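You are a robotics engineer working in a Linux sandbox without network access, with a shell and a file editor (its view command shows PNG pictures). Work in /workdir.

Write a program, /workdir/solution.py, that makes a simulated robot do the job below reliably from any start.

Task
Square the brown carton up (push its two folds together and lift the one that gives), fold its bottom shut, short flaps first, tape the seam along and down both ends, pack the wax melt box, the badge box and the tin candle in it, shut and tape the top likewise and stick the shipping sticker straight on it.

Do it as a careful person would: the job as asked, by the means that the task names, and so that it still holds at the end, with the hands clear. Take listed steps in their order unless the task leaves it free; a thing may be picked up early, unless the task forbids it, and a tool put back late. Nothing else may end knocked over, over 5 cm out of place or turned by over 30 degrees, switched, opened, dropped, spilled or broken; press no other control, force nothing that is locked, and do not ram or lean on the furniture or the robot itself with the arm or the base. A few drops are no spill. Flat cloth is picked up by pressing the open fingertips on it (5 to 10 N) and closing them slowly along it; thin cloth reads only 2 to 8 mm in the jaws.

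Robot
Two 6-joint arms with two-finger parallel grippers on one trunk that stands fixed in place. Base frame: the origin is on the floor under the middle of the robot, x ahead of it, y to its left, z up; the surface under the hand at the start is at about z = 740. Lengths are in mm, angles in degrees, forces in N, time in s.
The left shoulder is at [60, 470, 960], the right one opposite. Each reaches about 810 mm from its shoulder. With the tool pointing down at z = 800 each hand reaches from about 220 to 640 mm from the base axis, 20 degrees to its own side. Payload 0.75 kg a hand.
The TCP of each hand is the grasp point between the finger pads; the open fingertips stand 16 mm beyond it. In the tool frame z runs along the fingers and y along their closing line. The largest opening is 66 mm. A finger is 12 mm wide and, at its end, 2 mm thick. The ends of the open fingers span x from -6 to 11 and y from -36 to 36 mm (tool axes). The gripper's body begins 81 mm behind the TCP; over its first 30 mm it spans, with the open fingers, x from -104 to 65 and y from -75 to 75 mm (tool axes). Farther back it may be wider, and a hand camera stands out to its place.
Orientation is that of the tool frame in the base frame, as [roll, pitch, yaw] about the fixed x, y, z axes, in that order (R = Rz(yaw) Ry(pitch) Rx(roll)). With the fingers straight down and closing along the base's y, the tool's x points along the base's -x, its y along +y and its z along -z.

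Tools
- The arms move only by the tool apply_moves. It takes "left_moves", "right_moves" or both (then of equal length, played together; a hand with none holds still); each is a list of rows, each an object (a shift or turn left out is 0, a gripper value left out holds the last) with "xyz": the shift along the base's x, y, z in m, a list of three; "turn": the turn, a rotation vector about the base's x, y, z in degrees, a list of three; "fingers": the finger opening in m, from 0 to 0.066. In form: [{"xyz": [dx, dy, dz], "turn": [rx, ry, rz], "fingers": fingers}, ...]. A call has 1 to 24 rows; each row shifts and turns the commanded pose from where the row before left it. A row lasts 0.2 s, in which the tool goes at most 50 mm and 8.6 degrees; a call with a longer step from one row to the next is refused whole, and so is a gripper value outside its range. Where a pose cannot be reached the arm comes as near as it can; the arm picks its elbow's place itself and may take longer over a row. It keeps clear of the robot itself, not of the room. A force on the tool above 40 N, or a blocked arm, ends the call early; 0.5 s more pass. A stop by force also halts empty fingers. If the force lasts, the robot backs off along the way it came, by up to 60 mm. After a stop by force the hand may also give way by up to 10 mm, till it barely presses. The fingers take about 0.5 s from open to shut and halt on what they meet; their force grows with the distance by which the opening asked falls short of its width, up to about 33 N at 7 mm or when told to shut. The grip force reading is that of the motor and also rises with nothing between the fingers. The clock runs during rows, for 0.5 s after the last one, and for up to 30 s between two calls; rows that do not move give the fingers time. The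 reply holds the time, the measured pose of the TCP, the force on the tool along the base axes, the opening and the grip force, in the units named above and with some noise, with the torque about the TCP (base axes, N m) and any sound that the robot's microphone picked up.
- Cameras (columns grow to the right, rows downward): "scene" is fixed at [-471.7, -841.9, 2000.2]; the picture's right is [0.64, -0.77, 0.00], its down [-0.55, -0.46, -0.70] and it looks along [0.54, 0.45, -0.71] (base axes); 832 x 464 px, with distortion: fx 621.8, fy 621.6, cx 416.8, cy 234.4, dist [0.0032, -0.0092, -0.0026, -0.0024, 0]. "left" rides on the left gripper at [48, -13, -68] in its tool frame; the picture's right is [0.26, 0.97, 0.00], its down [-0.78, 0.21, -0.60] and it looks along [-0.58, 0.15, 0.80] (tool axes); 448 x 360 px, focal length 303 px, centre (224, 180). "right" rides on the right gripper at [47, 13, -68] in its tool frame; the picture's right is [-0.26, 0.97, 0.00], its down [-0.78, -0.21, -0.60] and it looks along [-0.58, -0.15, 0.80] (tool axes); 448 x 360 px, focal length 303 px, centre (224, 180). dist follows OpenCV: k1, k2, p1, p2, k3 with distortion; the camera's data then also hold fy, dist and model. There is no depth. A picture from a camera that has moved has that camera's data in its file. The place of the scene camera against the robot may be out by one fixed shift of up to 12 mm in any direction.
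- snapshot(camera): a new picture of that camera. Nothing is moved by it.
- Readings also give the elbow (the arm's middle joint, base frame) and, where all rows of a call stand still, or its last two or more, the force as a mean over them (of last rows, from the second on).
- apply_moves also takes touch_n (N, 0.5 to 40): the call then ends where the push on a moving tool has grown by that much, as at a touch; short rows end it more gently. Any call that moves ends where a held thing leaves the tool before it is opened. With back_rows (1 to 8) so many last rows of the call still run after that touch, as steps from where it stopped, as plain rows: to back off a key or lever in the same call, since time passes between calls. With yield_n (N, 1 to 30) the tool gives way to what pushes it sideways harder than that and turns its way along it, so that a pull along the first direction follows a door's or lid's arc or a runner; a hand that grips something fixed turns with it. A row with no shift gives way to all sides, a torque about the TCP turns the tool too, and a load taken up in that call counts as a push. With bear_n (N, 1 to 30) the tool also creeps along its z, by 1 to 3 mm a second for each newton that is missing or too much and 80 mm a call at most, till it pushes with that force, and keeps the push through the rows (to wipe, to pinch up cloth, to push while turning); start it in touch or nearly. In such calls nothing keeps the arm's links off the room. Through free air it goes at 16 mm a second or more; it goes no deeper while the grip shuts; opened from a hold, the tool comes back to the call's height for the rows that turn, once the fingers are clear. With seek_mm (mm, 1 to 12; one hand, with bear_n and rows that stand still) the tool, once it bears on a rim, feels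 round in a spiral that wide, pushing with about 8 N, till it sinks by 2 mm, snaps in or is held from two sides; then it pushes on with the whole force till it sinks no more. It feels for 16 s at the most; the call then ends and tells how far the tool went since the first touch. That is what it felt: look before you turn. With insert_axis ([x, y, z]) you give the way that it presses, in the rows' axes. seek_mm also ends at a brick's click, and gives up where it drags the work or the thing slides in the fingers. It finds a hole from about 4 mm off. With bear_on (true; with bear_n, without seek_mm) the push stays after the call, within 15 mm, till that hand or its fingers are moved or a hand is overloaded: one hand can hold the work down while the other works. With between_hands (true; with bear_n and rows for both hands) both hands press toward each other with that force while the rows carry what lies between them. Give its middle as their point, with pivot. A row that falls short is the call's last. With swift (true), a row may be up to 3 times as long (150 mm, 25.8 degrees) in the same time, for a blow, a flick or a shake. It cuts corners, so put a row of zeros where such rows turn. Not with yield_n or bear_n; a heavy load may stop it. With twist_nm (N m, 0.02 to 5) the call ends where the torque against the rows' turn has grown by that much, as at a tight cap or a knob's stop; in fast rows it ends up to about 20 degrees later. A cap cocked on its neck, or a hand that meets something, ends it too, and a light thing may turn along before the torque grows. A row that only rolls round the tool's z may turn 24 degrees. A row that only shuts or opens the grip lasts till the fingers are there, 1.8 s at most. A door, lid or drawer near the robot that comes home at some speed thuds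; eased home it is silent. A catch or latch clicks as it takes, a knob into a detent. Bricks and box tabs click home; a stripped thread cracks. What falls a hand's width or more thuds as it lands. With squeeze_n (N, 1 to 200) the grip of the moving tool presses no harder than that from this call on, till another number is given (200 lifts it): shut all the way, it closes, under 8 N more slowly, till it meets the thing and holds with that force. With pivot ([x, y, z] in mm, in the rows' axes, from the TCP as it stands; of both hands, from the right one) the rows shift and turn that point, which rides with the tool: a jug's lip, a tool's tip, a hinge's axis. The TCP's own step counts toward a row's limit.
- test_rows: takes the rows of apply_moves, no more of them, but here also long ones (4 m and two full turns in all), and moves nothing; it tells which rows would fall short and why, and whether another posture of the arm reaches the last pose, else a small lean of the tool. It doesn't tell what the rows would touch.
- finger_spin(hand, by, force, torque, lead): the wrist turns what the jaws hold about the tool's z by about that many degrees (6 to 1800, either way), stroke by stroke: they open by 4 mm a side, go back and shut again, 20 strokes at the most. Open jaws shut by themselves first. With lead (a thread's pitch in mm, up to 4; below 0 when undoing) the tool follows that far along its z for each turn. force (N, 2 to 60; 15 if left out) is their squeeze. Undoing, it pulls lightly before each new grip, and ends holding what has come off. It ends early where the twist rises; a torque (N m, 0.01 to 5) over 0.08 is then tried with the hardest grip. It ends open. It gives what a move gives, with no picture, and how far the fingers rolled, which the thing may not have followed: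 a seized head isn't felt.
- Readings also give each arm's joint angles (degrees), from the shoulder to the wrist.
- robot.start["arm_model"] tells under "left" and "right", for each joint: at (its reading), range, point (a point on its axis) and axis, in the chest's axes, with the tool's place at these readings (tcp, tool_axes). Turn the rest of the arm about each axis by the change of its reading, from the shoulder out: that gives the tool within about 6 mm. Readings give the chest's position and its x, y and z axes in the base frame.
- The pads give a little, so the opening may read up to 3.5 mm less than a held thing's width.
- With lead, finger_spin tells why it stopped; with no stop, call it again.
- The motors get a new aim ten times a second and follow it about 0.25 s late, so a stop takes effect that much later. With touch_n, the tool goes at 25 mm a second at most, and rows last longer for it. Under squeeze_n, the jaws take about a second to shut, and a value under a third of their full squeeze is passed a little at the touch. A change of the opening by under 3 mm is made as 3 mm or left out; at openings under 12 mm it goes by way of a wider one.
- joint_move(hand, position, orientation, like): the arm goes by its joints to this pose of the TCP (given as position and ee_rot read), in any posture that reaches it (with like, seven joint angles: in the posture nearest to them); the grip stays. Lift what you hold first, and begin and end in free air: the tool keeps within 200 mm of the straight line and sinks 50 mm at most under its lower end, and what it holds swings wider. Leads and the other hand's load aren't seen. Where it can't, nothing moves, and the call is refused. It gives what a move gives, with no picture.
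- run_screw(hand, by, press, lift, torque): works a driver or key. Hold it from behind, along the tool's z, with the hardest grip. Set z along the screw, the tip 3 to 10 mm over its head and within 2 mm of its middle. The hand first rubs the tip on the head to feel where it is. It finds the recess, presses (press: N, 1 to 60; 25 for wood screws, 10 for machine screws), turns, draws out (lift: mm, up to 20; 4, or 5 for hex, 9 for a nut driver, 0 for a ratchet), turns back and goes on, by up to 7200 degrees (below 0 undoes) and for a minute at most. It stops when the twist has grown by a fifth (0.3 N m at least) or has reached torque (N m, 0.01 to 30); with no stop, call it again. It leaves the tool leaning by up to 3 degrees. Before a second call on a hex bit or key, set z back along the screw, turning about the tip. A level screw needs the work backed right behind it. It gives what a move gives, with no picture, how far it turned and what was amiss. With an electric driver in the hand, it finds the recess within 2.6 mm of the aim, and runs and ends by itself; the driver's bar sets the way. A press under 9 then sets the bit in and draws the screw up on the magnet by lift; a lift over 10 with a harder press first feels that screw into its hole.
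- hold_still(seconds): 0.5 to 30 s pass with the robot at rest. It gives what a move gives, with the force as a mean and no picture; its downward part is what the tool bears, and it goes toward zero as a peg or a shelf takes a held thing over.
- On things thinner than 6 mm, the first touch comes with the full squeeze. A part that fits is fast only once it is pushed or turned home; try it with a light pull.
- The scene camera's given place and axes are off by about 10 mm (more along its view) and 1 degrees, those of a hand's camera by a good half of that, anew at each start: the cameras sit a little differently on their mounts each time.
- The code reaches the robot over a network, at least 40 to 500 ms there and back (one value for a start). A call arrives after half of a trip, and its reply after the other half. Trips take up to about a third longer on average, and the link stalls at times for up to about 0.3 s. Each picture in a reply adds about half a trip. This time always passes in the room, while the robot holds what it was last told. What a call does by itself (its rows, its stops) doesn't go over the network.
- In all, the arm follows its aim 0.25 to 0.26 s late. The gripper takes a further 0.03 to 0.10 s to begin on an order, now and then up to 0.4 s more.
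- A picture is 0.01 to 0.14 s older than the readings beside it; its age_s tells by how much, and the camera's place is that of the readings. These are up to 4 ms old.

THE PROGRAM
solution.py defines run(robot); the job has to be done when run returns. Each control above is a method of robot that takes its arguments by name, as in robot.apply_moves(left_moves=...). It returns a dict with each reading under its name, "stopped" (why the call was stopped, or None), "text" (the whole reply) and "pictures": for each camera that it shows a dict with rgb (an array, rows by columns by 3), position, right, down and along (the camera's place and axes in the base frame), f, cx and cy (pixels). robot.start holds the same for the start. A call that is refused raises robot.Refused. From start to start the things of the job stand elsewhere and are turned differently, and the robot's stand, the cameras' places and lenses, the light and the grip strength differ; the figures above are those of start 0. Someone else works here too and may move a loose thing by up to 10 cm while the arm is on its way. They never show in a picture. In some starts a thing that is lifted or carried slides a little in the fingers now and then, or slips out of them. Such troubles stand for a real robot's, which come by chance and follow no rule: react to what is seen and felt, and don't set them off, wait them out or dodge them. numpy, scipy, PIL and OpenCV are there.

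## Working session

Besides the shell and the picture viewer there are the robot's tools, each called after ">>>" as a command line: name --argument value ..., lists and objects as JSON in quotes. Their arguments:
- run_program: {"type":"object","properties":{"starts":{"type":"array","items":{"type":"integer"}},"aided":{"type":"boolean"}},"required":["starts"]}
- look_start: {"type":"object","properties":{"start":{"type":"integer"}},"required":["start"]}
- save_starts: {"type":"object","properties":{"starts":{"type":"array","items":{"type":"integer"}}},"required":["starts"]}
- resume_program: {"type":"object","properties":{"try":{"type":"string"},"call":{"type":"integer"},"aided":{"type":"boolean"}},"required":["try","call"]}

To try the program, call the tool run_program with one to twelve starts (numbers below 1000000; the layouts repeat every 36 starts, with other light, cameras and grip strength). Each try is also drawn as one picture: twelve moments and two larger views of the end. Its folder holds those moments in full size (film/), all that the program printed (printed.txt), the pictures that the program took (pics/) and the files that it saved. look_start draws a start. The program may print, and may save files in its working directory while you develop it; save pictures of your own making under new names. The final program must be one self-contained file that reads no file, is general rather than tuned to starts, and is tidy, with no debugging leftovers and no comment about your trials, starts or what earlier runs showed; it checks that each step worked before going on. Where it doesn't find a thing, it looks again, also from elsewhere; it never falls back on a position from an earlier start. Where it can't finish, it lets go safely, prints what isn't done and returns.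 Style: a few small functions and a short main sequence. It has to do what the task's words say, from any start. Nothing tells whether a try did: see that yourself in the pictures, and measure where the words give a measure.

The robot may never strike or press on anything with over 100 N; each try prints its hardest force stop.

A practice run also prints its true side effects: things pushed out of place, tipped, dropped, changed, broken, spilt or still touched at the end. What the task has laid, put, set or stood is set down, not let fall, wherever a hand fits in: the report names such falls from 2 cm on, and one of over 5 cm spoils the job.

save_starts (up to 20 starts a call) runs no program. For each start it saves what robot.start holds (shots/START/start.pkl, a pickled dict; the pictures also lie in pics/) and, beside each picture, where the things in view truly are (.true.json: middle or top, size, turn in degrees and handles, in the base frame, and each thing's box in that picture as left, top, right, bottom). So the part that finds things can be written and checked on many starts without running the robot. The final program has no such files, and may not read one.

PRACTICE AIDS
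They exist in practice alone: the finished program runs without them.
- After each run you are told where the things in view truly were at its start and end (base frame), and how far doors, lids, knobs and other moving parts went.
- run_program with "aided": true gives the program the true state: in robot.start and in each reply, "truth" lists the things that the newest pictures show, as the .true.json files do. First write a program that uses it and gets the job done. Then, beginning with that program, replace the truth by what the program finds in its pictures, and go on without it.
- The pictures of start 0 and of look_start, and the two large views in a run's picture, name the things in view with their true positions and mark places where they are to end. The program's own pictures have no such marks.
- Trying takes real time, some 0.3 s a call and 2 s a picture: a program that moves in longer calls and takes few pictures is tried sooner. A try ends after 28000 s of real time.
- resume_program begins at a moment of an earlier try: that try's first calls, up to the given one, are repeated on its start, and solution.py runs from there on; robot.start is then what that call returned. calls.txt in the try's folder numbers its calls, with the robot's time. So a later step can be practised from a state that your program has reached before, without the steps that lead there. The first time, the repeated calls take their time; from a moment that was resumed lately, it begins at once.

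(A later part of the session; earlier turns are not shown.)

```bash
cd /workdir; cat src/p1_geometry.py src/p2_arms.py
```

```text
"""Erects, packs, tapes and labels the brown carton with two arms.

Lengths are in mm, angles in degrees and forces in N, all in the base frame.
"""
import itertools
from typing import NamedTuple

import cv2
import numpy as np
from scipy.ndimage import binary_fill_holes, map_coordinates
from scipy.optimize import least_squares
from scipy.sparse import coo_matrix
from scipy.sparse.csgraph import connected_components
from scipy.spatial import cKDTree
from scipy.spatial.transform import Rotation


class Trouble(Exception):
    """A step could not be done."""


# ---------------------------------------------------------------- geometry

def vec(*values):
    return np.array(values, float)


X, Y, UP = np.eye(3)
ZERO = np.zeros(3)
TABLE = 740.0
norm = np.linalg.norm


def unit(v):
    return np.asarray(v, float) / norm(v)


def sind(angle):
    return np.sin(np.radians(angle))


def cosd(angle):
    return np.cos(np.radians(angle))


def wrap(angle, period=360):
    return (angle + period / 2) % period - period / 2


def heading(angle):
    return vec(cosd(angle), sind(angle), 0)


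def slope(direction, angle):
    return direction * cosd(angle) + UP * sind(angle)


def bearing(v):
    return np.degrees(np.arctan2(v[1], v[0]))


def rotation(vector):
    return cv2.Rodrigues(np.radians(vector))[0]


def rotvec(R):
    return Rotation.from_matrix(R).as_rotvec(degrees=True)


def frame(z, x):
    """The axes with this z whose x is nearest to the given one."""
    z = unit(z)
    x = unit(x - z * (x @ z))
    return np.c_[x, np.cross(z, x), z]


def leaning(towards, angle):
    """The direction of downward fingers whose wrist leans towards one side."""
    return -towards * sind(angle) - UP * cosd(angle)


class Pose(NamedTuple):
    """A place and axes; for a hand, those of the point between its fingertips."""
    p: np.ndarray
    R: np.ndarray
    fingers: float = None
    push: np.ndarray = ZERO

    def moved(self, shift):
        return self._replace(p=self.p + shift)

    def opened(self, fingers):
        return self._replace(fingers=fingers)

    def pushing(self, push):
        return self._replace(push=push)

    def carry(self, local):
        return Pose(self.p + self.R @ local.p, self.R @ local.R)

    def inverse(self):
        return Pose(-self.R.T @ self.p, self.R.T)

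    def towards(self, other, part):
        R = rotation(part * rotvec(other.R @ self.R.T)) @ self.R
        return Pose(self.p + part * (other.p - self.p), R, other.fingers,
                    self.push + part * (other.push - self.push))

    def steps_to(self, other, shift, turn):
        need = max(norm(other.p - self.p) / shift, norm(rotvec(other.R @ self.R.T)) / turn,
                   norm(other.push - self.push) / 3)
        return max(1, int(np.ceil(need - 1e-6)))


def on_table(x, y, angle, height=0):
    return Pose(vec(x, y, TABLE + height), rotation(angle * UP))


def slab(corner, a, b, c):
    return corner + np.array(list(itertools.product((0, 1), repeat=3))) @ np.array([a, b, c])


def block(centre, size):
    return slab(centre - vec(*size) / 2, *np.diag(size))


def drum(centre, radius, height):
    return np.array([centre + radius * heading(a) + z * UP for a in range(0, 360, 18) for z in (-height / 2, height / 2)])


def placed(pose, parts):
    return [pose.p + part @ pose.R.T for part in parts]


def cloud(slabs):
    """Points that fill the slabs."""
    points = []
    for corners in slabs:
        edges = corners[[4, 2, 1]] - corners[0]
        blends = np.meshgrid(*[np.linspace(0, 1, int(norm(edge) / 9) + 2) for edge in edges])
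        points.append(corners[0] + np.reshape(blends, (3, -1)).T @ edges)
    return np.vstack(points)


def gap(obstacles, slabs):
    """How near the slabs come to the obstacles (a tree of points), up to 40 mm."""
    return min(obstacles.query(cloud(slabs), distance_upper_bound=40)[0].min(), 40)


def choose(options, score, enough):
    """The first option that scores enough, or else the best."""
    scored = []
    for option in options:
        scored.append((score(option), option))
        if scored[-1][0] >= enough:
            break
    return max(scored, key=lambda pair: pair[0])[1]

# ---------------------------------------------------------------- arms

LIMITS = vec([-175, 175], [-104, 70], [2, 178], [-175, 175], [-105, 126], [-175, 175])
STIFFNESS = vec(72, 380, 300, 30, 115, 30)  # of the joints, N m per radian
UPPER_ARM, FOREARM, HAND, TIP = vec(60, 0, 300), 300, 216, 16
OPEN = 66
HAND_PARTS = [slab(vec(-8, 33 * side, 0), 16 * X, 3 * side * Y, vec(0, 24 * side, -68)) for side in (1, -1)] + [
    block(vec(0, 0, -112), (36, 150, 30)), block(vec(-82, 0, -122), (44, 42, 36)),
    block(vec(56, 0, -90), (18, 30, 16)), block(vec(0, 0, -170), (50, 60, 90))]
ROBOT_FRONT = block(vec(160, 0, 790), (20, 1200, 90))


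class Arm:
    """One arm's kinematics, with its calibration and its joints' sag, play and give."""

    def __init__(self, name, side, home):
        self.name, self.side, self.home = name, side, home
        self.shoulder = vec(60, 470 * side, 960)
        self.offsets, self.shift = np.zeros(6), ZERO
        self.mount = self.finger_mask = None
        self.drop_load()

    def drop_load(self):
        self.tool, self.weight, self.centre = ZERO, 0, ZERO

    def forward(self, q):
        R = rotation(-self.side * q[0] * UP) @ rotation(q[1] * Y)
        p = self.shoulder + R @ UPPER_ARM
        R = R @ rotation(q[2] * Y)
        p = p + FOREARM * R[:, 2]
        R = R @ rotation(-self.side * q[3] * UP) @ rotation(q[4] * Y) @ rotation(-self.side * q[5] * UP)
        return Pose(p + HAND * R[:, 2], R)

    def inverse(self, pose):
        """The joint angles of both wrist postures, or none beyond reach."""
        wrist = pose.p - HAND * pose.R[:, 2] - self.shoulder
        upper, kink = norm(UPPER_ARM), np.arctan2(UPPER_ARM[0], UPPER_ARM[2])
        cosine = (wrist @ wrist - upper ** 2 - FOREARM ** 2) / (2 * upper * FOREARM)
        if abs(cosine) > 1:
            return []
        bend = np.arccos(cosine)
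        lift = (np.arctan2(norm(wrist[:2]), wrist[2])
                - np.arctan2(FOREARM * np.sin(bend), upper + FOREARM * cosine))
        swing, lift, bend = bearing(wrist), np.degrees(lift - kink), np.degrees(bend + kink)
        M = (rotation(swing * UP) @ rotation((lift + bend) * Y)).T @ pose.R
        first, last = bearing(M[:, 2]), bearing(M[2] * [-1, 1, 1])
        tilt = np.degrees(np.arccos(np.clip(M[2, 2], -1, 1)))
        signs = vec(-self.side, 1, 1, -self.side, 1, -self.side)
        return [wrap(signs * vec(swing, lift, bend, first + flip, sign * tilt, last + flip))
                for flip, sign in ((0, 1), (180, -1))]

    def true(self, q):
        return self.forward(q + self.offsets).moved(self.shift)

    def postures(self, pose):
        return [q - self.offsets for q in self.inverse(pose.moved(-self.shift))]

    def nearest(self, options, q):
        if not options:
            raise Trouble(f"a place is out of the {self.name} arm's reach")
        return min((q + wrap(option - q) for option in options), key=lambda option: abs(option - q).sum())

    def follow(self, path, q):
        """The ease of a path (how far the joints stay from their ends and from straight), and its last joint angles."""
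        ease = np.inf
        for a, b in zip(path[:1] + path, path):
            count = a.steps_to(b, 50, 12)
            for k in range(1, count + 1):
                options = self.postures(a.towards(b, k / count))
                if not options:
                    return -999, q
                q = self.nearest(options, q)
                ease = min(ease, (q - LIMITS[:, 0]).min(), (LIMITS[:, 1] - q).min(), abs(q[4]) - 8, q[2] - 25)
        return ease, q

    def way_home(self, pose, q):
        """The ease of the way home, the joint angles there, and the pose there: turned as it is, or more easily."""
        z = pose.R[:, 2]
        turns = (Rotation.align_vectors([aim], [z])[0].as_matrix() for aim in (z, -UP, z + .7 * X - .3 * UP))
        ends = (Pose(self.home, turn @ pose.R, OPEN) for turn in turns)
        return choose(((*self.follow([pose, end], q), end) for end in ends), lambda way: way[0], 12)

    def best_posture(self, path):
        """The ease of the path, from home and back there, and the joint angles to begin it with."""
        options = [(-999, None)]
        for q in self.postures(path[0]):
            ease, last = self.follow(path, q)
            if ease >= 0:
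                there, q, _ = self.way_home(path[0], q)
                ease = min(ease, there, self.way_home(path[-1], last)[0])
            options.append((ease, q))
        return max(options, key=lambda option: option[0])

    def easiest(self, paths):
        return choose(paths, lambda path: self.best_posture(path)[0], 10)

    def sag_and_play(self, q):
        pose = self.forward(q)
        reach = norm((pose.p - 116 * pose.R[:, 2] - self.shoulder)[:2]) / 1000
        return vec(0, 2.4 * reach, .4, 0, 0, 0), vec(.12, .33 + 1.05 * reach, .3, .2, .25, .12)

    def give(self, q, pose):
        """How far the joints give under the pose's push and the load's weight."""
        force = pose.push + self.weight * UP
        if not force.any():
            return 0
        torque = np.cross(pose.R @ self.tool, pose.push) + np.cross(pose.R @ self.centre, self.weight * UP)
        here = self.forward(q)
        nudged = [self.forward(q + .01 * joint) for joint in np.eye(6)]
        work = vec(*[force @ (n.p - here.p) + torque @ np.radians(rotvec(n.R @ here.R.T)) for n in nudged])
        return np.degrees(work / 1000 / np.radians(.01) / STIFFNESS)

    def read(self, reply):
        R = Rotation.from_euler("xyz", reply[self.name + "_ee_rot"], degrees=True).as_matrix()
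        tips = Pose(reply[self.name + "_position"] + TIP * R[:, 2], R)
        rough = np.delete(reply[self.name + "_joint angles"], 2)
        self.q = self.nearest(self.inverse(tips), rough) if rough[2] > 25 and abs(rough[4]) > 8 else rough
        self.pose = self.true(self.q)
        self.force = vec(*reply[self.name + "_contact_force"])
        self.torque = vec(*reply[self.name + "_ft_torque"])
        self.opening = reply[self.name + "_opening"]

    def settle(self, sent=None):
        """Takes the present pose as the goal, after a stop or a move by the joints."""
        self.goal, self.wanted, self.turned_at = self.pose, self.q, self.q
        self.way, self.travel, self.bias = np.zeros((3, 6))
        self.sent = sent or self.forward(self.q - self.sag_and_play(self.q)[0])

    def command(self, pose):
        """What must be sent for the hand to come to rest at the pose, with its push."""
        q = self.wanted = self.nearest(self.postures(pose), self.wanted)
        change = q - self.turned_at
        moves = abs(change) > .1
        self.travel = np.where(moves, self.travel * (np.sign(change) == self.way) + abs(change), self.travel)
        self.way = np.where(moves, np.sign(change), self.way)
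        self.turned_at = np.where(moves, q, self.turned_at)
        sag, play = self.sag_and_play(q)
        return self.forward(q - sag - self.bias + play * self.way + self.give(q, pose))

    def rows_to(self, target, count, fingers):
        tcp = [pose.p - TIP * pose.R[:, 2] for pose in (self.sent, target)]
        row = {"xyz": list((tcp[1] - tcp[0]) / count / 1000), "turn": list(rotvec(target.R @ self.sent.R.T) / count)}
        if fingers is not None:
            row["fingers"] = fingers / 1000
        self.sent = target
        return [row] * count

    def learn(self):
        """Corrects for what is left of the error after a move through free air."""
        error = self.q - self.wanted
        if abs(error).max() < 1.5:
            self.bias = np.clip(self.bias + .7 * error * (self.travel > .8), -.8, .8)

    @property
    def lag(self):
        return self.goal.p - self.pose.p


class Rig:
    """The robot: moves its arms along paths of poses and takes pictures."""

    def __init__(self, robot):
        self.robot, self.heard = robot, ""
        self.left = Arm("left", 1, vec(340, 220, 1030))
        self.right = Arm("right", -1, vec(360, -400, 1030))
        self.arms = (self.left, self.right)
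        self.scene_error, self.table_tones = np.zeros(6), {}
        self.take(robot.start)
        for arm in self.arms:
            arm.settle()
            picture = robot.start["pictures"][arm.name]
            arm.given_mount = arm.mount = arm.forward(arm.q).inverse().carry(camera_pose(picture))

    def take(self, reply):
        for arm in self.arms:
            arm.read(reply)
        self.heard += " ".join(line for line in reply["text"].split("\n") if line.startswith("heard"))

    def move(self, paths, step=40, turn=7, free=False, **options):
        """Plays equally long paths for one or both arms; it is trouble if they end early."""
        rows = {arm: [] for arm in paths}
        if not all(arm.postures(pose) for arm, path in paths.items() for pose in path):
            raise Trouble("a place is out of reach")
        for poses in zip(*paths.values()):
            count = max(arm.goal.steps_to(pose, step, turn) for arm, pose in zip(paths, poses))
            for k in range(1, count + 1):
                targets = [arm.command(arm.goal.towards(pose, k / count)) for arm, pose in zip(paths, poses)]
                split = max(arm.sent.steps_to(target, 46, 8.3) for arm, target in zip(paths, targets))
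                for arm, pose, target in zip(paths, poses, targets):
                    rows[arm] += arm.rows_to(target, split, pose.fingers)
            for arm, pose in zip(paths, poses):
                arm.goal = pose.opened(None)
        for first in range(0, max(map(len, rows.values())), 24):
            batch = {arm.name + "_moves": rows[arm][first:first + 24] for arm in rows}
            reply = self.robot.apply_moves(**batch, **options)
            self.take(reply)
            stop = reply["stopped"] or ("out of reach" if "out of reach" in reply["text"] else None)
            if stop:
                for arm in self.arms if "measured one" in reply["text"] else paths:
                    arm.settle()
                raise Trouble(f"a move was stopped: {stop}")
        if free:
            for arm in paths:
                arm.learn()

    def go(self, arm, *path, **options):
        self.move({arm: path}, **options)

    def grip(self, arm, fingers, **options):
        self.go(arm, *[arm.goal.opened(fingers)] * 5, **options)

    def take_hold(self, arm, width, squeeze=200):
        self.grip(arm, 0, squeeze_n=squeeze)
        self.check_hold(arm, width)

    def check_hold(self, arm, width):
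        if not width - 5 < arm.opening < max(width + 4, 13):
            raise Trouble(f"the {arm.name} hand has no proper hold")

    def wait(self, seconds):
        self.take(self.robot.hold_still(seconds=seconds))

    def jump(self, arm, q):
        """Goes by the joints, which is safe only high above the table; if need be with the wrist raised."""
        raised = [np.r_[0, -20, 100, arm.q[3:] + part * (q - arm.q)[3:]] for part in (0, .33, .67, 1)]
        for stops in ([q], raised + [q]):
            try:
                for stop in stops:
                    sent = arm.forward(stop - arm.sag_and_play(stop)[0])
                    angles = Rotation.from_matrix(sent.R).as_euler("xyz", degrees=True)
                    self.take(self.robot.joint_move(hand=arm.name, position=list(sent.p - TIP * sent.R[:, 2]),
                                                    orientation=list(angles), like=list(np.insert(stop, 2, 0))))
                    arm.settle(sent)
                return
            except self.robot.Refused:
                continue
        raise Trouble(f"the {arm.name} arm finds no way to its next posture")

    def enter(self, paths):
        """Takes the hands to the first poses of their paths, in postures that can follow them."""
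        for arm, path in paths.items():
            ease, q = arm.best_posture(path)
            if ease < 0:
                raise Trouble(f"the {arm.name} arm cannot follow its path")
            self.jump(arm, q)
        self.move({arm: path[:1] for arm, path in paths.items()}, free=True)

    def leave(self, *arms):
        self.move({arm: [arm.way_home(arm.goal, arm.q)[2]] * 3 for arm in arms})

    def strive(self, arm, *path, **options):
        """Goes on along the path whatever stops it on the way."""
        for pose in path:
            try:
                self.go(arm, pose, **options)
            except Trouble:
                arm.settle()

    def retrace(self, arm, path):
        """Goes back along the path to its first pose, to put down what the hand holds."""
        reached = np.argmin([norm(pose.p - arm.goal.p) for pose in path])
        self.strive(arm, *[pose.opened(None) for pose in path[reached::-1]], step=20, turn=5)

    def back_off(self, *arms):
        """Lets go and takes the hands home from wherever they are."""
        for arm in arms:
            arm.drop_load()
            if norm(arm.pose.p - arm.home) > 150:
                here = arm.pose.opened(min(arm.opening + 28, OPEN))
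                back = here.moved(-60 * here.R[:, 2])
                self.strive(arm, here, here, back, back.moved(40 * UP), step=20)
            self.strive(arm, *[arm.way_home(arm.pose, arm.q)[2]] * 2, step=25)

    def touch_table(self, arms):
        """Lowers the hands until each stalls under a growing force; gives their heights then."""
        seen, heights = {arm: [] for arm in arms}, {}
        for _ in range(25):
            self.move({arm: [arm.goal.moved(-UP)] for arm in arms if arm not in heights})
            for arm in set(arms) - set(heights):
                seen[arm].append((arm.pose.p[2], arm.force[2]))
                z, force = np.transpose(seen[arm])
                rise = force[-1] - np.median(force[:-2]) if len(z) > 2 else 0
                if rise > 14 or rise > 5.5 and z[-3] - z[-1] < .6:
                    heights[arm] = z[-1]
            if len(heights) == len(arms):
                return heights
        raise Trouble("the table is not where it should be")

    def view(self, arm=None):
        """A new picture from that arm's camera, or else from the scene camera."""
        name = arm.name if arm else "scene"
        return View(self, arm, self.robot.snapshot(camera=name)["pictures"][name])
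```

```bash
cd /workdir; cat src/p3_vision.py src/p4_things.py
```

```text
# ---------------------------------------------------------------- cameras

def camera_pose(picture):
    return Pose(vec(*picture["position"]), frame(vec(*picture["along"]), vec(*picture["right"])))


def nudge(pose, error):
    return pose.carry(Pose(error[:3], rotation(error[3:])))


class View:
    """A picture with the calibrated place of its camera."""

    def __init__(self, rig, arm, picture):
        self.rig, self.arm, self.q = rig, arm, arm.q if arm else None
        self.rgb, self.given = picture["rgb"], camera_pose(picture)
        self.focal = vec(picture["f"], picture.get("fy", picture["f"]))
        self.middle = vec(picture["cx"], picture["cy"]) - .5
        self.distortion = vec(*picture.get("dist", [0] * 5))
        self.layers = None
        self.place()

    def place(self):
        arm = self.arm
        self.camera = arm.true(self.q).carry(arm.mount) if arm else nudge(self.given, self.rig.scene_error)

    def project(self, points):
        local = (points - self.camera.p) @ self.camera.R
        x, y = np.moveaxis(local[..., :2] / np.maximum(local[..., 2:], 1), -1, 0)
        k1, k2, p1, p2, k3 = self.distortion
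        r = np.minimum(x * x + y * y, 1.5)
        bent = [x * k + 2 * p1 * x * y + p2 * (r + 2 * x * x), y * k + 2 * p2 * x * y + p1 * (r + 2 * y * y)]
        return self.middle + self.focal * np.stack(bent, -1)

    def local_rays(self, pixels):
        flat = cv2.undistortPoints(((pixels - self.middle) / self.focal).reshape(-1, 1, 2), np.eye(3), self.distortion)
        rays = np.c_[flat[:, 0], np.ones(len(flat))]
        return rays / norm(rays, axis=1)[:, None]


def features(view):
    grey = cv2.cvtColor(view.rgb, cv2.COLOR_RGB2GRAY)
    bright = cv2.blur(grey, (15, 15)) > .45 * np.percentile(grey, 85)
    finder = cv2.SIFT_create(1200, contrastThreshold=.02, enable_precise_upscale=True)
    keys, codes = finder.detectAndCompute(grey, np.uint8(bright))
    return np.array([key.pt for key in keys]).reshape(-1, 2), codes


def track_features(views):
    """Spots seen in three or more views: for each sighting its view, its spot and its ray."""
    found = [features(view) for view in views]
    first = np.cumsum([0] + [len(pixels) for pixels, _ in found])
    links = []
    for (i, (a, codes_a)), (j, (b, codes_b)) in itertools.combinations(enumerate(found), 2):
        if min(len(a), len(b)) < 12:
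            continue
        pairs = np.array([(m.queryIdx, m.trainIdx) for m, n in cv2.BFMatcher().knnMatch(codes_a, codes_b, 2)
                          if m.distance < .75 * n.distance and norm(a[m.queryIdx] - b[m.trainIdx]) > 3])
        if len(pairs) >= 12:
            agree = cv2.findHomography(a[pairs[:, 0]], b[pairs[:, 1]], cv2.RANSAC, 2)[1].ravel() > 0
            if agree.sum() >= 12:
                links += list(pairs[agree] + first[[i, j]])
    if not links:
        raise Trouble("no printed surface in view to calibrate the cameras on")
    graph = coo_matrix((np.ones(len(links)), np.array(links).T), shape=(first[-1], first[-1]))
    spot = connected_components(graph, directed=False)[1]
    seen_in = np.repeat(np.arange(len(views)), np.diff(first))
    rays = np.vstack([view.local_rays(pixels) for view, (pixels, _) in zip(views, found) if len(pixels)])
    keep = np.bincount(spot)[spot] >= 3
    return seen_in[keep], np.unique(spot[keep], return_inverse=True)[1], rays[keep]


def triangulate(origins, rays, spot, weights):
    across = (np.eye(3) - rays[:, :, None] * rays[:, None]) * weights[:, None, None]
    left, right = np.zeros((spot.max() + 1, 3, 3)), np.zeros((spot.max() + 1, 3, 1))
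    np.add.at(left, spot, across)
    np.add.at(right, spot, across @ origins[:, :, None])
    return np.linalg.solve(left + 1e-9 * np.eye(3), right)[..., 0]


ARM_DOUBT = vec(1, .4, .4, 3, 2, 2, 8, 8, 8, 4, 4, 4, .5, .5, .5)  # joints, shoulder, camera mount
SCENE_DOUBT = vec(12, 12, 20, 1, 1, 1)


def calibrate(rig, views):
    """Finds the joint offsets and camera mounts that make all views agree; gives the spots seen."""
    seen_in, spot, local = track_features(views)
    doubt = np.r_[ARM_DOUBT, ARM_DOUBT, SCENE_DOUBT]
    weights = np.ones(len(spot))

    def misses(errors):
        for arm, error in zip(rig.arms, errors[:30].reshape(2, 15)):
            arm.offsets, arm.shift, arm.mount = error[:6], error[6:9], nudge(arm.given_mount, error[9:])
        rig.scene_error = errors[30:]
        for view in views:
            view.place()
        origins = np.array([view.camera.p for view in views])[seen_in]
        axes = np.array([view.camera.R for view in views])[seen_in]
        spots = triangulate(origins, np.einsum("nij,nj->ni", axes, local), spot, weights)
        sight = np.einsum("nji,nj->ni", axes, spots[spot] - origins)
        return 300 * (sight / norm(sight, axis=1)[:, None] - local)[:, :2], spots

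    def cost(errors):
        pixels = misses(errors)[0] * np.sqrt(weights)[:, None]
        at_work = [arm.true(q).p - arm.forward(q).p for arm in rig.arms for q in [vec(45, 25, 90, 0, 65, 45)]]
        return np.r_[pixels.ravel(), errors / doubt, np.ravel(at_work) / 2]

    errors = np.zeros(len(doubt))
    for tolerance in (6, 3, 1.5, 1, .7, .7, None):
        errors = least_squares(cost, errors, x_scale=doubt, max_nfev=4).x
        pixels, spots = misses(errors)
        if tolerance:
            weights = 1 / (1 + (norm(pixels, axis=1) / tolerance) ** 2) ** 2
    return spots[np.bincount(spot, weights) > 2]


# ---------------------------------------------------------------- finding things

COLOURS = {  # log(red / green) and log(green / blue), against those of the table
    "table": (0, 0), "white": (-.05, -.12), "wall": (-.2, -.08), "card": (.17, .23), "tape": (.38, .6),
    "red": (.95, .06), "yellow": (.18, .85), "pink": (.55, -.3), "rose": (.25, -.2), "teal": (-.55, -.14)}
TABLE_GRID = np.stack(np.meshgrid(np.arange(170., 700, 4), np.arange(-850., 460, 4), [TABLE], indexing="ij"), -1)[:, :, 0]


def tones(view):
    """For each pixel its two colour ratios and its brightness."""
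    r, g, b = np.moveaxis(np.log(cv2.GaussianBlur(view.rgb.astype("f4"), (0, 0), .6) + 4), -1, 0)
    return np.dstack([r - g, g - b, np.maximum(np.maximum(r, g), b)])


def sample(image, pixels, outside=0):
    return map_coordinates(image, [pixels[..., 1], pixels[..., 0]], order=1, cval=outside)


def table_tone(views):
    seen = np.vstack([np.stack([sample(layer, view.project(TABLE_GRID[::4, ::4])).ravel()
                                for layer in np.moveaxis(tones(view), -1, 0)], -1) for view in views])
    seen = seen[(seen[:, 2] > 0) & (abs(seen[:, 0] - .04) < .12) & (abs(seen[:, 1] - .11) < .12)]
    return np.median(seen[seen[:, 2] > np.percentile(seen[:, 2], 90) - .25], axis=0)


def paint(view):
    """How far each pixel belongs to each colour; 'dark' is the robot, or the feeder."""
    if view.layers is None:
        tone = tones(view) - view.rig.table_tones[view.arm]
        far = np.stack([norm(tone[..., :2] - colour, axis=-1) for colour in COLOURS.values()])
        share = np.exp((far.min(0) - far) / .06).astype("f4")
        view.layers = dict(zip(COLOURS, share / share.sum(0)))
        grey = view.layers["table"] + view.layers["white"] + view.layers["wall"]
        dark = np.clip((-.5 - .7 * (1 - grey) - tone[..., 2]) / .35, 0, 1).astype("f4")
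        view.layers = {name: layer * (1 - dark) for name, layer in view.layers.items()}
        view.layers.update(dark=dark, light=tone[..., 2])
    return view.layers


def masks(view, colours):
    """Where the colours show, with the print on them filled in, and where the robot hides the view."""
    layers = paint(view)
    shown = sum(layers[name] for name in colours)
    hidden = np.float32(cv2.blur(layers["dark"], (3, 3)) > .45)
    if colours == ("dark",):
        return shown, 0 * hidden
    if colours == ("white",):
        shown = np.clip((shown + layers["wall"] - .25) / .35, 0, 1)
        return np.maximum(shown, binary_fill_holes(shown > .5)), view.arm.finger_mask if view.arm else hidden
    print_on_it = binary_fill_holes(shown > .5) & (layers["dark"] + layers["card"] < .5) * (colours[0] != "card")
    return np.maximum(shown, print_on_it), hidden


def outline(view, parts):
    """Marks along the parts' outer contour (as blends of two corners, with normals), and the area inside it."""
    height, width = view.rgb.shape[:2]
    inside, marks, first = np.zeros((height, width), np.uint8), [], 0
    for part in parts:
        corners = view.project(part)
        hull = cv2.convexHull(corners.astype("f4"), returnPoints=False)[:, 0]
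        cv2.fillConvexPoly(inside, np.int32(np.clip(corners[hull], -3000, 3000) * 16), 1, shift=4)
        for a, b in zip(hull, np.roll(hull, -1)):
            edge = corners[b] - corners[a]
            count = int(min(norm(edge) / 5 + .7, 60))
            marks += [(first + a, first + b, (k + .5) / count, *unit([edge[1], -edge[0]])) for k in range(count)]
        first += len(part)
    marks = np.reshape(marks, (-1, 5))
    beyond = mark_pixels(view, parts, marks) + 2.5 * marks[:, 3:]
    return marks[sample(inside, beyond, 1) == 0], inside


def mark_pixels(view, parts, marks):
    corners, blend = np.vstack(parts), marks[:, 2:3]
    return view.project(corners[marks[:, 0].astype(int)] * (1 - blend) + corners[marks[:, 1].astype(int)] * blend)


def find_edges(view, parts, shown, hidden, reach):
    """Searches across the contour for the colour's edge: the marks that found it, where, and how many could."""
    marks, inside = outline(view, parts)
    start, normals = mark_pixels(view, parts, marks), marks[:, 3:]
    reach = max(2, round(reach * view.focal[0] / norm(parts[0].mean(0) - view.camera.p)))
    steps = np.arange(-reach - 2, reach + 2.1, .5)
    line = start[:, None] + steps[:, None] * normals[:, None]
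    value, blocked = sample(shown, line), sample(hidden, line, 1) > .3
    blocked = blocked[:, :-8] | blocked[:, 4:-4] | blocked[:, 8:]
    drop = (value[:, :-8] - value[:, 8:] + value[:, 2:-6] - value[:, 6:-2]) * ~blocked
    best = np.argmax(drop * (1 - .3 * abs(steps[4:-4]) / reach), axis=1)
    near = drop ** 2 * (drop > 0) * (abs(np.arange(drop.shape[1]) - best[:, None]) <= 3)
    edge = start + normals * (near @ steps[4:-4] / (near.sum(1) + 1e-9))[:, None]
    found = drop[np.arange(len(drop)), best] > .8
    area = (inside > 0) & (hidden < .3)
    return marks[found], edge[found], ((~blocked[:, 2 * reach]).sum(), found.sum(), area.sum(), shown[area].sum())


def fit(shape, guess, doubt, views, colours, reaches=(20, 12, 7, 4, 2.5)):
    """The numbers that lay shape(numbers) on the colours' outline in all views, and how well it lies (0 to 1)."""
    layers = [masks(view, colours) for view in views]
    guess, doubt, errors = vec(*guess), vec(*doubt), np.zeros(len(guess))

    def misses(errors):
        parts = shape(guess + errors * doubt)
        off = [((mark_pixels(view, parts, marks) - edges) * marks[:, 3:]).sum(1)
               for view, (marks, edges, _) in zip(views, found)]
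        return np.concatenate(off + [errors])

    for reach in reaches:
        parts = shape(guess + errors * doubt)
        found = [find_edges(view, parts, *pair, reach) for view, pair in zip(views, layers)]
        errors = least_squares(misses, errors, loss="cauchy", f_scale=max(.7, reach / 5), max_nfev=8).x
    could, did, area, filled = np.sum([counts for _, _, counts in found], axis=0)
    return guess + errors * doubt, did / (could + 10) * np.sqrt(filled / (area + 1))


def best_fit(shape, guesses, doubt, views, colours):
    rough = [fit(shape, guess, doubt, views, colours, (30, 20, 12, 5)) for guess in guesses]
    return fit(shape, max(rough, key=lambda result: result[1])[0], doubt, views, colours, (7, 4, 2.5))


def spot(views, colours, height, size):
    """The place over the table where most views show the colours; a sticker must also have dark around it."""
    def score(colours):
        votes, counts = 0, .5
        for view in views:
            shown, hidden = masks(view, colours)
            pixels = view.project(TABLE_GRID + height * UP)
            open_view = sample(hidden, pixels, 1) < .3
            votes, counts = votes + open_view * sample(shown, pixels), counts + open_view
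        return cv2.GaussianBlur(np.float32(votes / counts) ** 2, (0, 0), size / 12, borderType=cv2.BORDER_CONSTANT)

    total = score(colours) * (score(("dark",)) if colours == ("white",) else 1)
    return TABLE_GRID[np.unravel_index(np.argmax(total), total.shape)]


class Thing:
    """A rigid thing on the table, with the parts that show its colours and those that take up room."""

    def __init__(self, name, colours, size, period=180, parts=None, solids=None):
        self.name, self.colours, self.size, self.period = name, colours, vec(*size), period
        self.solids = solids or [block(ZERO, size)]
        self.parts = parts or self.solids
        self.pose = None

    def lying(self, x, y, angle):
        return on_table(x, y, angle, self.size[2] / 2)

    def locate(self, views):
        """Fits the thing where it was last seen and, if that is doubtful, anywhere; tells whether it was found."""
        def fit_from(guesses):
            return best_fit(lambda n: placed(self.lying(*n), self.parts), guesses, (30, 30, 30), views, self.colours)

        found = fit_from([(*self.pose.p[:2], bearing(self.pose.R[:, 0]))]) if self.pose else (None, 0)
        if found[1] < .6:
            centre = spot(views, self.colours, self.size[2] / 2 + self.parts[0][:, 2].max() - 5, self.size[1])
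            angles = np.arange(self.period // 30) * 30 - self.period / 2
            guesses = [(*(centre - rotation(a * UP) @ self.parts[0].mean(0))[:2], a) for a in angles]
            found = max(found, fit_from(guesses), key=lambda result: result[1])
        if found[1] > .35:
            self.pose = self.lying(*found[0])
        return found[1] > .35


BOARD = 3.5
HALF_LENGTH, HALF_WIDTH = 106.75, 76.75  # from the carton's middle to its flaps' hinges
LONG_HINGE, SHORT_HINGE, FLAP = 51, 47, 75


class Carton(NamedTuple):
    """The carton's state. Its flap angles are those of the upper end, counted inwards from upright."""
    x: float
    y: float
    angle: float
    skew: float = 90
    right: float = 0
    far: float = 0
    left: float = 0
    near: float = 0
    stance: str = "lying"  # then "inverted", then "upright"

    @property
    def u(self):
        """Along the seam, towards the 'far' short flap."""
        return heading(self.angle)

    @property
    def w(self):
        """Across the seam, towards the 'left' long flap."""
        return heading(self.angle + 90)

    @property
    def pose(self):
        lying = self.stance == "lying"
        height = {"lying": 75 * sind(self.skew) + BOARD, "inverted": LONG_HINGE + FLAP,
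                  "upright": LONG_HINGE + BOARD / 2}[self.stance]
        return Pose(vec(self.x, self.y, TABLE + height), rotation(self.angle * UP) @ rotation(90 * lying * X))

    def at(self, along, across, height):
        """A point given from the middle of the shut top, or of the table under the lying carton."""
        level = TABLE if self.stance == "lying" else self.pose.p[2] + LONG_HINGE + BOARD / 2
        return vec(self.x, self.y, level + height) + along * self.u + across * self.w

    def parts(self):
        slant = 75 * heading(self.skew)
        corners = [-105 * X - slant, 105 * X - slant, 105 * X + slant, -105 * X + slant]
        parts = []
        for k, upper in enumerate((self.right, self.far, self.left, self.near)):
            a, side = corners[k], corners[(k + 1) % 4] - corners[k]
            along, hinge = unit(side), (LONG_HINGE, SHORT_HINGE)[k % 2]
            out = np.cross(along, UP)
            parts.append(slab(a - hinge * UP, side, 2 * hinge * UP, BOARD * out))
            for end, fold in ((UP, upper), (-UP, 90 * (self.stance == "upright"))):
                face = out * cosd(fold) + end * sind(fold)
                root = a + 3 * along + hinge * end + BOARD / 2 * (out - face)
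                parts.append(slab(root, side - 6 * along, FLAP * (end * cosd(fold) - out * sind(fold)), BOARD * face))
        return placed(self.pose, parts)

    def put(self, place):
        return self._replace(x=place[0], y=place[1], angle=place[2])

    def squared(self, skew=88):
        """The lying carton with its floor where it is and another skew."""
        x, y, _ = self.at(75 * (cosd(skew) - cosd(self.skew)), 0, 0)
        return self._replace(x=x, y=y, skew=skew)

    def is_at(self, place, distance=10, turn=5):
        return np.hypot(self.x - place[0], self.y - place[1]) < distance and abs(wrap(self.angle - place[2])) < turn


def fit_carton(views, guesses):
    """The state that lies best on the pictures, starting from each guess, and how well it lies."""
    def refine(carton, reaches):
        free = [carton.stance != "lying" and fold < (80, 60)[k % 2] for k, fold in enumerate(carton[4:8])]
        doubt = (25, 25, 15, 2 if carton.skew < 8 else 15, *np.where(free, 20, .01))
        numbers, quality = fit(lambda n: Carton(*n, carton.stance).parts(), carton[:8], doubt, views,
                               ("card", "tape"), reaches)
        return Carton(*numbers, carton.stance), quality

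    fits = [refine(refine(guess, (30, 20, 12))[0], (7, 4, 2.5)) for guess in guesses]
    return max(fits, key=lambda result: result[1] + .04 * (result is fits[0]))


def find_flat_carton(views):
    """Its outline gives its place; the slots between the upper layer's flaps tell which fold is which."""
    x, y, _ = spot(views, ("card",), 5, 250)
    carton, quality = fit_carton(views, [Carton(x, y, angle, 2) for angle in range(-180, 0, 30)])

    def slot_light(candidate):
        across = np.r_[-115:-55:6, 60:120:6]
        lines = np.array([[candidate.at(along, b, 9) for b in across] for along in range(-36, -23)])
        return sum((lambda light: light.min() - np.median(light))(sample(paint(view)["light"], view.project(lines)).mean(1))
                   for view in views)

    return min(carton, carton._replace(angle=wrap(carton.angle + 180)), key=slot_light), quality
```

```bash
cd /workdir; cat src/p5_job.py src/p6_goods.py src/p9_main.py
```

```text
# ---------------------------------------------------------------- looking

def look(rig, arm, eye, target, rolls=range(0, 360, 20)):
    """Aims the arm's camera from eye at target, with the nearest of the rolls; gives its picture, if it can."""
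    level = frame(target - eye, np.cross(target - eye, UP))
    cameras = [Pose(eye, level @ rotation(roll * UP) @ rotation(-6 * X)) for roll in rolls]
    poses = [camera.carry(arm.mount.inverse()) for camera in cameras]
    options = [q for pose in poses for q in arm.postures(pose) if arm.follow([pose], q)[0] > 8]
    if not options:
        return []
    rig.jump(arm, min(options, key=lambda q: abs(q - arm.q).max()))
    return [rig.view(arm)]


def look_over_table(rig, x=340):
    views = []
    for arm, y in zip(rig.arms[:1] * 2 + rig.arms[1:] * 2, (30, 280, -220, -520)):
        views += look(rig, arm, vec(x, y, 1130), vec(420, y, TABLE))
    return views + [rig.view()]


def survey(rig):
    """Calibrates the arms and cameras on the leaflet's print; gives pictures of the whole table."""
    views = []
    for arm in rig.arms:
        views += look(rig, arm, vec(300, 420 * arm.side - 100, 1150), vec(700, -150, 850), [0])
    views.append(rig.view())
    leaflet = np.median(calibrate(rig, views), axis=0)
    for arm in rig.arms:
        for back, aside, height, roll in ((380, 60, 1100, 0), (400, 130, 1200, 90), (330, 200, 1060, 180),
                                          (380, 100, 1030, 270), (300, 260, 1130, 45), (420, 220, 1090, -70)):
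            eye = vec(max(leaflet[0] - back, 280), np.clip(leaflet[1], -200, 0) + aside * arm.side, height)
            views += look(rig, arm, eye, leaflet, [roll - 20, roll, roll + 20])
        views += look(rig, arm, arm.home + 100 * UP, vec(400, -100, TABLE))
    table = look_over_table(rig)
    calibrate(rig, views + table)
    for arm in (None, *rig.arms):
        own = [view for view in views + table if view.arm is arm]
        rig.table_tones[arm] = table_tone(own)
        if arm:
            arm.finger_mask = np.float32(cv2.blur(np.min([paint(view)["dark"] for view in own], axis=0), (7, 7)) > .15)
    return table + [view for view in views if view.arm and view.camera.R[2, 2] < -.6]


class Job:
    """The robot and what it knows of the things on the table."""

    def __init__(self, robot):
        self.rig = Rig(robot)
        self.goods = (Thing("wax melt box", ("yellow",), (100, 52, 32)),
                      Thing("badge box", ("pink", "rose"), (75, 50, 28)),
                      Thing("tin candle", ("teal",), (54, 54, 36), 45, [drum(15 * UP, 27, 6)]))
        self.gun = Thing("tape gun", ("red",), (306, 125, 58), 360, [drum(vec(33, 9, 25), 35.5, 2), GUN_HANDLE])
        sticker = block(vec(-26, 0, 37.5), (114, 76, .2))
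        self.feeder = Thing("sticker", ("white",), (118, 120, 75), 180, [sticker], [sticker, block(ZERO, (118, 120, 75))])
        self.packed, self.carton, self.guesses, self.views, self.gun_place = [], None, [], [], None

    def obstacles(self, but):
        """What a hand must keep clear of when it takes one of the goods."""
        things = [thing for thing in (self.feeder, *self.goods) if thing is not but and thing not in self.packed]
        solids = [solid for thing in things for solid in placed(thing.pose, thing.solids)]
        return cKDTree(cloud(solids + self.carton.parts() + [ROBOT_FRONT]))

    def room(self, slabs):
        """How far the slabs keep from the label feeder and the tape gun."""
        solids = [solid for thing in (self.feeder, self.gun) for solid in placed(thing.pose, thing.solids)]
        return gap(cKDTree(cloud(solids)), slabs)

    def clear_place(self, places, sweep):
        """The first of the places where there is room for what sweep(place) takes up."""
        return choose(places, lambda place: self.room(sweep(place)), 14)

    def find(self, thing):
        """Looks for a thing where it was last seen, then all over the table."""
        rig, place = self.rig, thing.pose and thing.pose.p
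        if thing.pose:
            arm = rig.left if place[1] > -100 else rig.right
            eye = place + (arm.home - place) * min(1, 130 / norm((arm.home - place)[:2]))
            if thing.locate(look(rig, arm, vec(min(eye[0], 430), eye[1], 1110), place) + [rig.view()]):
                return
        if not any(thing.locate(look_over_table(rig, x)) for x in (340, 270, 400)):
            raise Trouble(f"the {thing.name} is nowhere to be seen")

    def expect(self, *outcomes):
        """Tells what the carton will be like if the coming moves work."""
        self.guesses = [*outcomes, self.carton]

    def see_carton(self):
        """The carton as it is now; it is looked at again if the hands have been at it."""
        rig = self.rig
        for eye_x in (340, 260, 420) if self.guesses else ():
            target = self.guesses[0].pose.p
            self.views = [view for arm in rig.arms for view in look(rig, arm, vec(eye_x, arm.home[1] + 40 * arm.side, 1130), target)]
            self.views.append(rig.view())
            carton, quality = fit_carton(self.views, self.guesses)
            if quality < .6:
                x, y, _ = spot(self.views, ("card",), carton.pose.p[2] - TABLE, 150)
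                shifted = [guess.put((x, y, guess.angle + turn)) for guess in self.guesses for turn in (0, -40, 40, 90)]
                carton, quality = fit_carton(self.views, shifted)
            if quality >= .6:
                self.carton, self.guesses = carton, []
                break
        if self.guesses:
            raise Trouble("the carton is not in a state that is recognised")
        return self.carton

    def check_carton(self, views):
        self.expect()
        carton, quality = fit_carton(views, [self.carton])
        if quality < .4 or not carton.is_at(self.carton[:3], 14, 7):
            raise Trouble("the carton has been moved")

    def approach(self, paths, outcome):
        """Takes the hands to the start of their paths and makes sure that the carton has stayed meanwhile."""
        self.expect()
        self.rig.enter(paths)
        self.check_carton([self.rig.view(arm) for arm in (None, *paths)])
        self.expect(outcome)

    def repeat(self, step, *args, tries=4):
        """Runs a step, which looks first and tells if all is as it should be already, until it does tell so."""
        trouble = "it did not work"
        for _ in range(tries + 1):
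            try:
                if step(self, *args):
                    return
            except Trouble as error:
                trouble = error
                self.rig.back_off(*self.rig.arms)
        raise Trouble(trouble)


def find_everything(job):
    views = survey(job.rig)
    for thing in (*job.goods, job.gun, job.feeder):
        if not thing.locate(views):
            job.find(thing)
    job.gun_place = job.gun.pose
    for x in (270, 400, None):
        job.carton, quality = find_flat_carton(views)
        if quality > .6:
            return
        views = x and look_over_table(job.rig, x)
    raise Trouble("the carton is nowhere to be seen")


# ---------------------------------------------------------------- the goods

PACKING = {  # its place along the seam and above the floor, the hand's lean, and the grip's offset to the leaning side
    "wax melt box": (46, 0, 18, 24), "badge box": (-48, 0, 7, -26), "tin candle": (2, 32, 16, 0)}
PARKING = [(x, y) for y in range(185, 400, 35) for x in range(265, 520 if y > 310 else 450, 35)]
HANDING_OVER = [(x, y) for y in (0, 50, -50) for x in (310, 370, 260)]


def carrying_path(good, start, turn, lean, offset, way):
    """From above the good to above the end of the way, whose x axes point to the side that the hand leans to."""
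    grasp = Pose((offset - 10 * sind(lean)) * X + (good.size[2] / 2 - 14) * UP, frame(leaning(X, lean), X))
    pick = start.carry(Pose(ZERO, rotation(turn * UP))).carry(grasp)
    way = [pose.carry(grasp) for pose in way]
    over = pick.moved(max(100, way[0].p[2] - pick.p[2] - 20) * UP)
    return [pick.moved(100 * UP).opened(OPEN), pick, over, *way]


def packed_pose(good, carton):
    along, height = PACKING[good.name][:2]
    return on_table(*carton.at(along, 0, 0)[:2], carton.angle + 180, 2 * BOARD + height + good.size[2] / 2)


def packing_paths(good, start, carton):
    along, height, lean, offset = PACKING[good.name]
    end = packed_pose(good, carton)
    inside = end.moved(-10 * (along > 20) * carton.u)
    over = inside.moved((185 - height) * UP)
    way = [over.moved(170 * Y), over, inside.moved(30 * UP), end.moved(12 * UP), end.moved(-1.5 * UP)]
    return [carrying_path(good, start, turn, lean, offset, way) for turn in range(0, 360, good.period)]


def leeway(arm, path, obstacles, tight=None):
    """The lesser of the hand's room at the pick, or at the tight poses, and the arm's ease along the path."""
    room = min(gap(obstacles, placed(pose, HAND_PARTS)) for pose in tight or path[1:2])
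    return min(room, arm.best_posture(path)[0]) if room > 4 else room - 50


def carry(job, arm, good, path):
    rig, before = job.rig, good.pose
    rig.enter({arm: path})
    if not good.locate([rig.view(arm), rig.view()]):
        raise Trouble(f"the {good.name} has been moved")
    shift, turn = good.pose.p - before.p, norm(rotvec(good.pose.R @ before.R.T))
    if norm(shift) > 12 or turn > 7 and good.period > 90:
        raise Trouble(f"the {good.name} has been moved")
    rig.go(arm, path[1].moved(shift + 40 * UP), free=True)
    rig.go(arm, path[1].moved(shift), step=15)
    rig.take_hold(arm, good.size[1], squeeze=12)
    try:
        rig.go(arm, *path[2:-2], step=25, free=True)
        rig.check_hold(arm, good.size[1])
    except Trouble:
        if arm.opening > 15:
            rig.retrace(arm, path[1:-2])
        raise
    rig.strive(arm, *path[-2:], step=6)
    rig.grip(arm, good.size[1] + 10)
    rig.go(arm, *path[-2:2:-1], step=25)
    rig.leave(arm)


def parking_ways(job, good, obstacles):
    """The left hand parks the good; or else the right hand passes it on, or one of them first brings it nearer."""
    left, right = job.rig.arms

    def way(arm, end, turn, lean):
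        return arm, end, carrying_path(good, good.pose, turn, lean, 0, [end.moved(z * UP) for z in (100, 12, -1.5)])

    def roomy(end):
        return gap(obstacles, placed(end, good.solids)) > 25

    for arm, places in ((left, PARKING), (right, HANDING_OVER)):
        ends = [good.lying(x, y, side) for x, y in sorted(places, key=lambda xy: norm(good.pose.p[:2] - xy))
                for side in (180, 135 * arm.side, 90 * arm.side)]
        fitting = (end for end in ends if roomy(end) and (arm is right or readiness(job, good, end, obstacles) >= 10))
        ends = list(itertools.islice(fitting, 4))
        yield from (way(arm, end, turn, lean) for lean in (0, 15, 30, 45) for end in ends for turn in range(0, 360, good.period))
    for skew, arm, distance in itertools.product((0, 20, -20), (left, right), (120, 80, 170)):
        x, y, _ = good.pose.p + distance * heading(bearing(arm.shoulder - good.pose.p))
        for turn, lean in itertools.product(range(skew, 340, good.period), (15, 30, 45, 60)):
            end = good.lying(x, y, bearing(good.pose.R[:, 0]) + turn)
            if x > 240 and roomy(end):
                yield way(arm, end, turn, lean)


def readiness(job, good, pose, obstacles):
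    carton = Carton(*PACKING_PLACES[0], stance="upright")
    return max(leeway(job.rig.left, path, obstacles) for path in packing_paths(good, pose, carton))


def park(job, good):
    """Puts it out of the carton's way, where the left hand can take it later."""
    job.find(good)
    obstacles = job.obstacles(but=good)
    if good.pose.p[1] > (160 if job.carton.stance == "lying" else 0) and readiness(job, good, good.pose, obstacles) >= 7:
        return True
    arm, end, path = choose(parking_ways(job, good, obstacles), lambda way: leeway(way[0], way[2], obstacles, way[2][1::4]), 8)
    carry(job, arm, good, path)
    good.pose = end


def is_packed(job, good):
    carton = job.carton
    views = look(job.rig, job.rig.left, carton.at(-25, 0, 240), carton.pose.p)
    inside = packed_pose(good, carton)
    numbers, quality = best_fit(lambda n: placed(nudge(inside, vec(*n[:2], 0, 0, 0, n[2])), good.parts), [ZERO],
                                (20, 20, 20), views, good.colours)
    return quality > .3


def pack(job, good):
    left = job.rig.left
    if good in job.packed:
        if is_packed(job, good):
            return True
        job.packed.remove(good)
    job.repeat(drag, PACKING_PLACES)
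    job.repeat(park, good)
    obstacles = job.obstacles(but=good)
    path = choose(packing_paths(good, good.pose, job.carton), lambda path: leeway(left, path, obstacles), 12)
    job.packed.append(good)
    job.expect()
    carry(job, left, good, path)


# ---------------------------------------------------------------- the job

def clear_the_bench(job):
    job.repeat(slide_gun, GUN_PARKING)
    for good in sorted(job.goods, key=lambda good: norm(good.pose.p - job.rig.left.shoulder)):
        job.repeat(park, good)


def erect(job):
    job.repeat(square_up)


def stand(job):
    job.repeat(stand_on_end)


def shut_bottom(job):
    job.repeat(shut_flaps, STANDING_PLACES)


def tape_bottom(job):
    job.repeat(tape, tries=2)


def flip(job):
    job.repeat(turn_over)


def flare(job):
    job.repeat(open_out)


def fill(job):
    for good in job.goods:
        job.repeat(pack, good)


def shut_top(job):
    job.repeat(shut_flaps, PACKING_PLACES)


def tape_top(job):
    job.repeat(tape, tries=2)


def gun_back(job):
    job.repeat(slide_gun, job.gun_place)


def sticker(job):
    job.repeat(label)


STEPS = [find_everything, clear_the_bench, erect, stand, shut_bottom, tape_bottom, flip, flare, fill, shut_top, tape_top, gun_back, sticker]
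```

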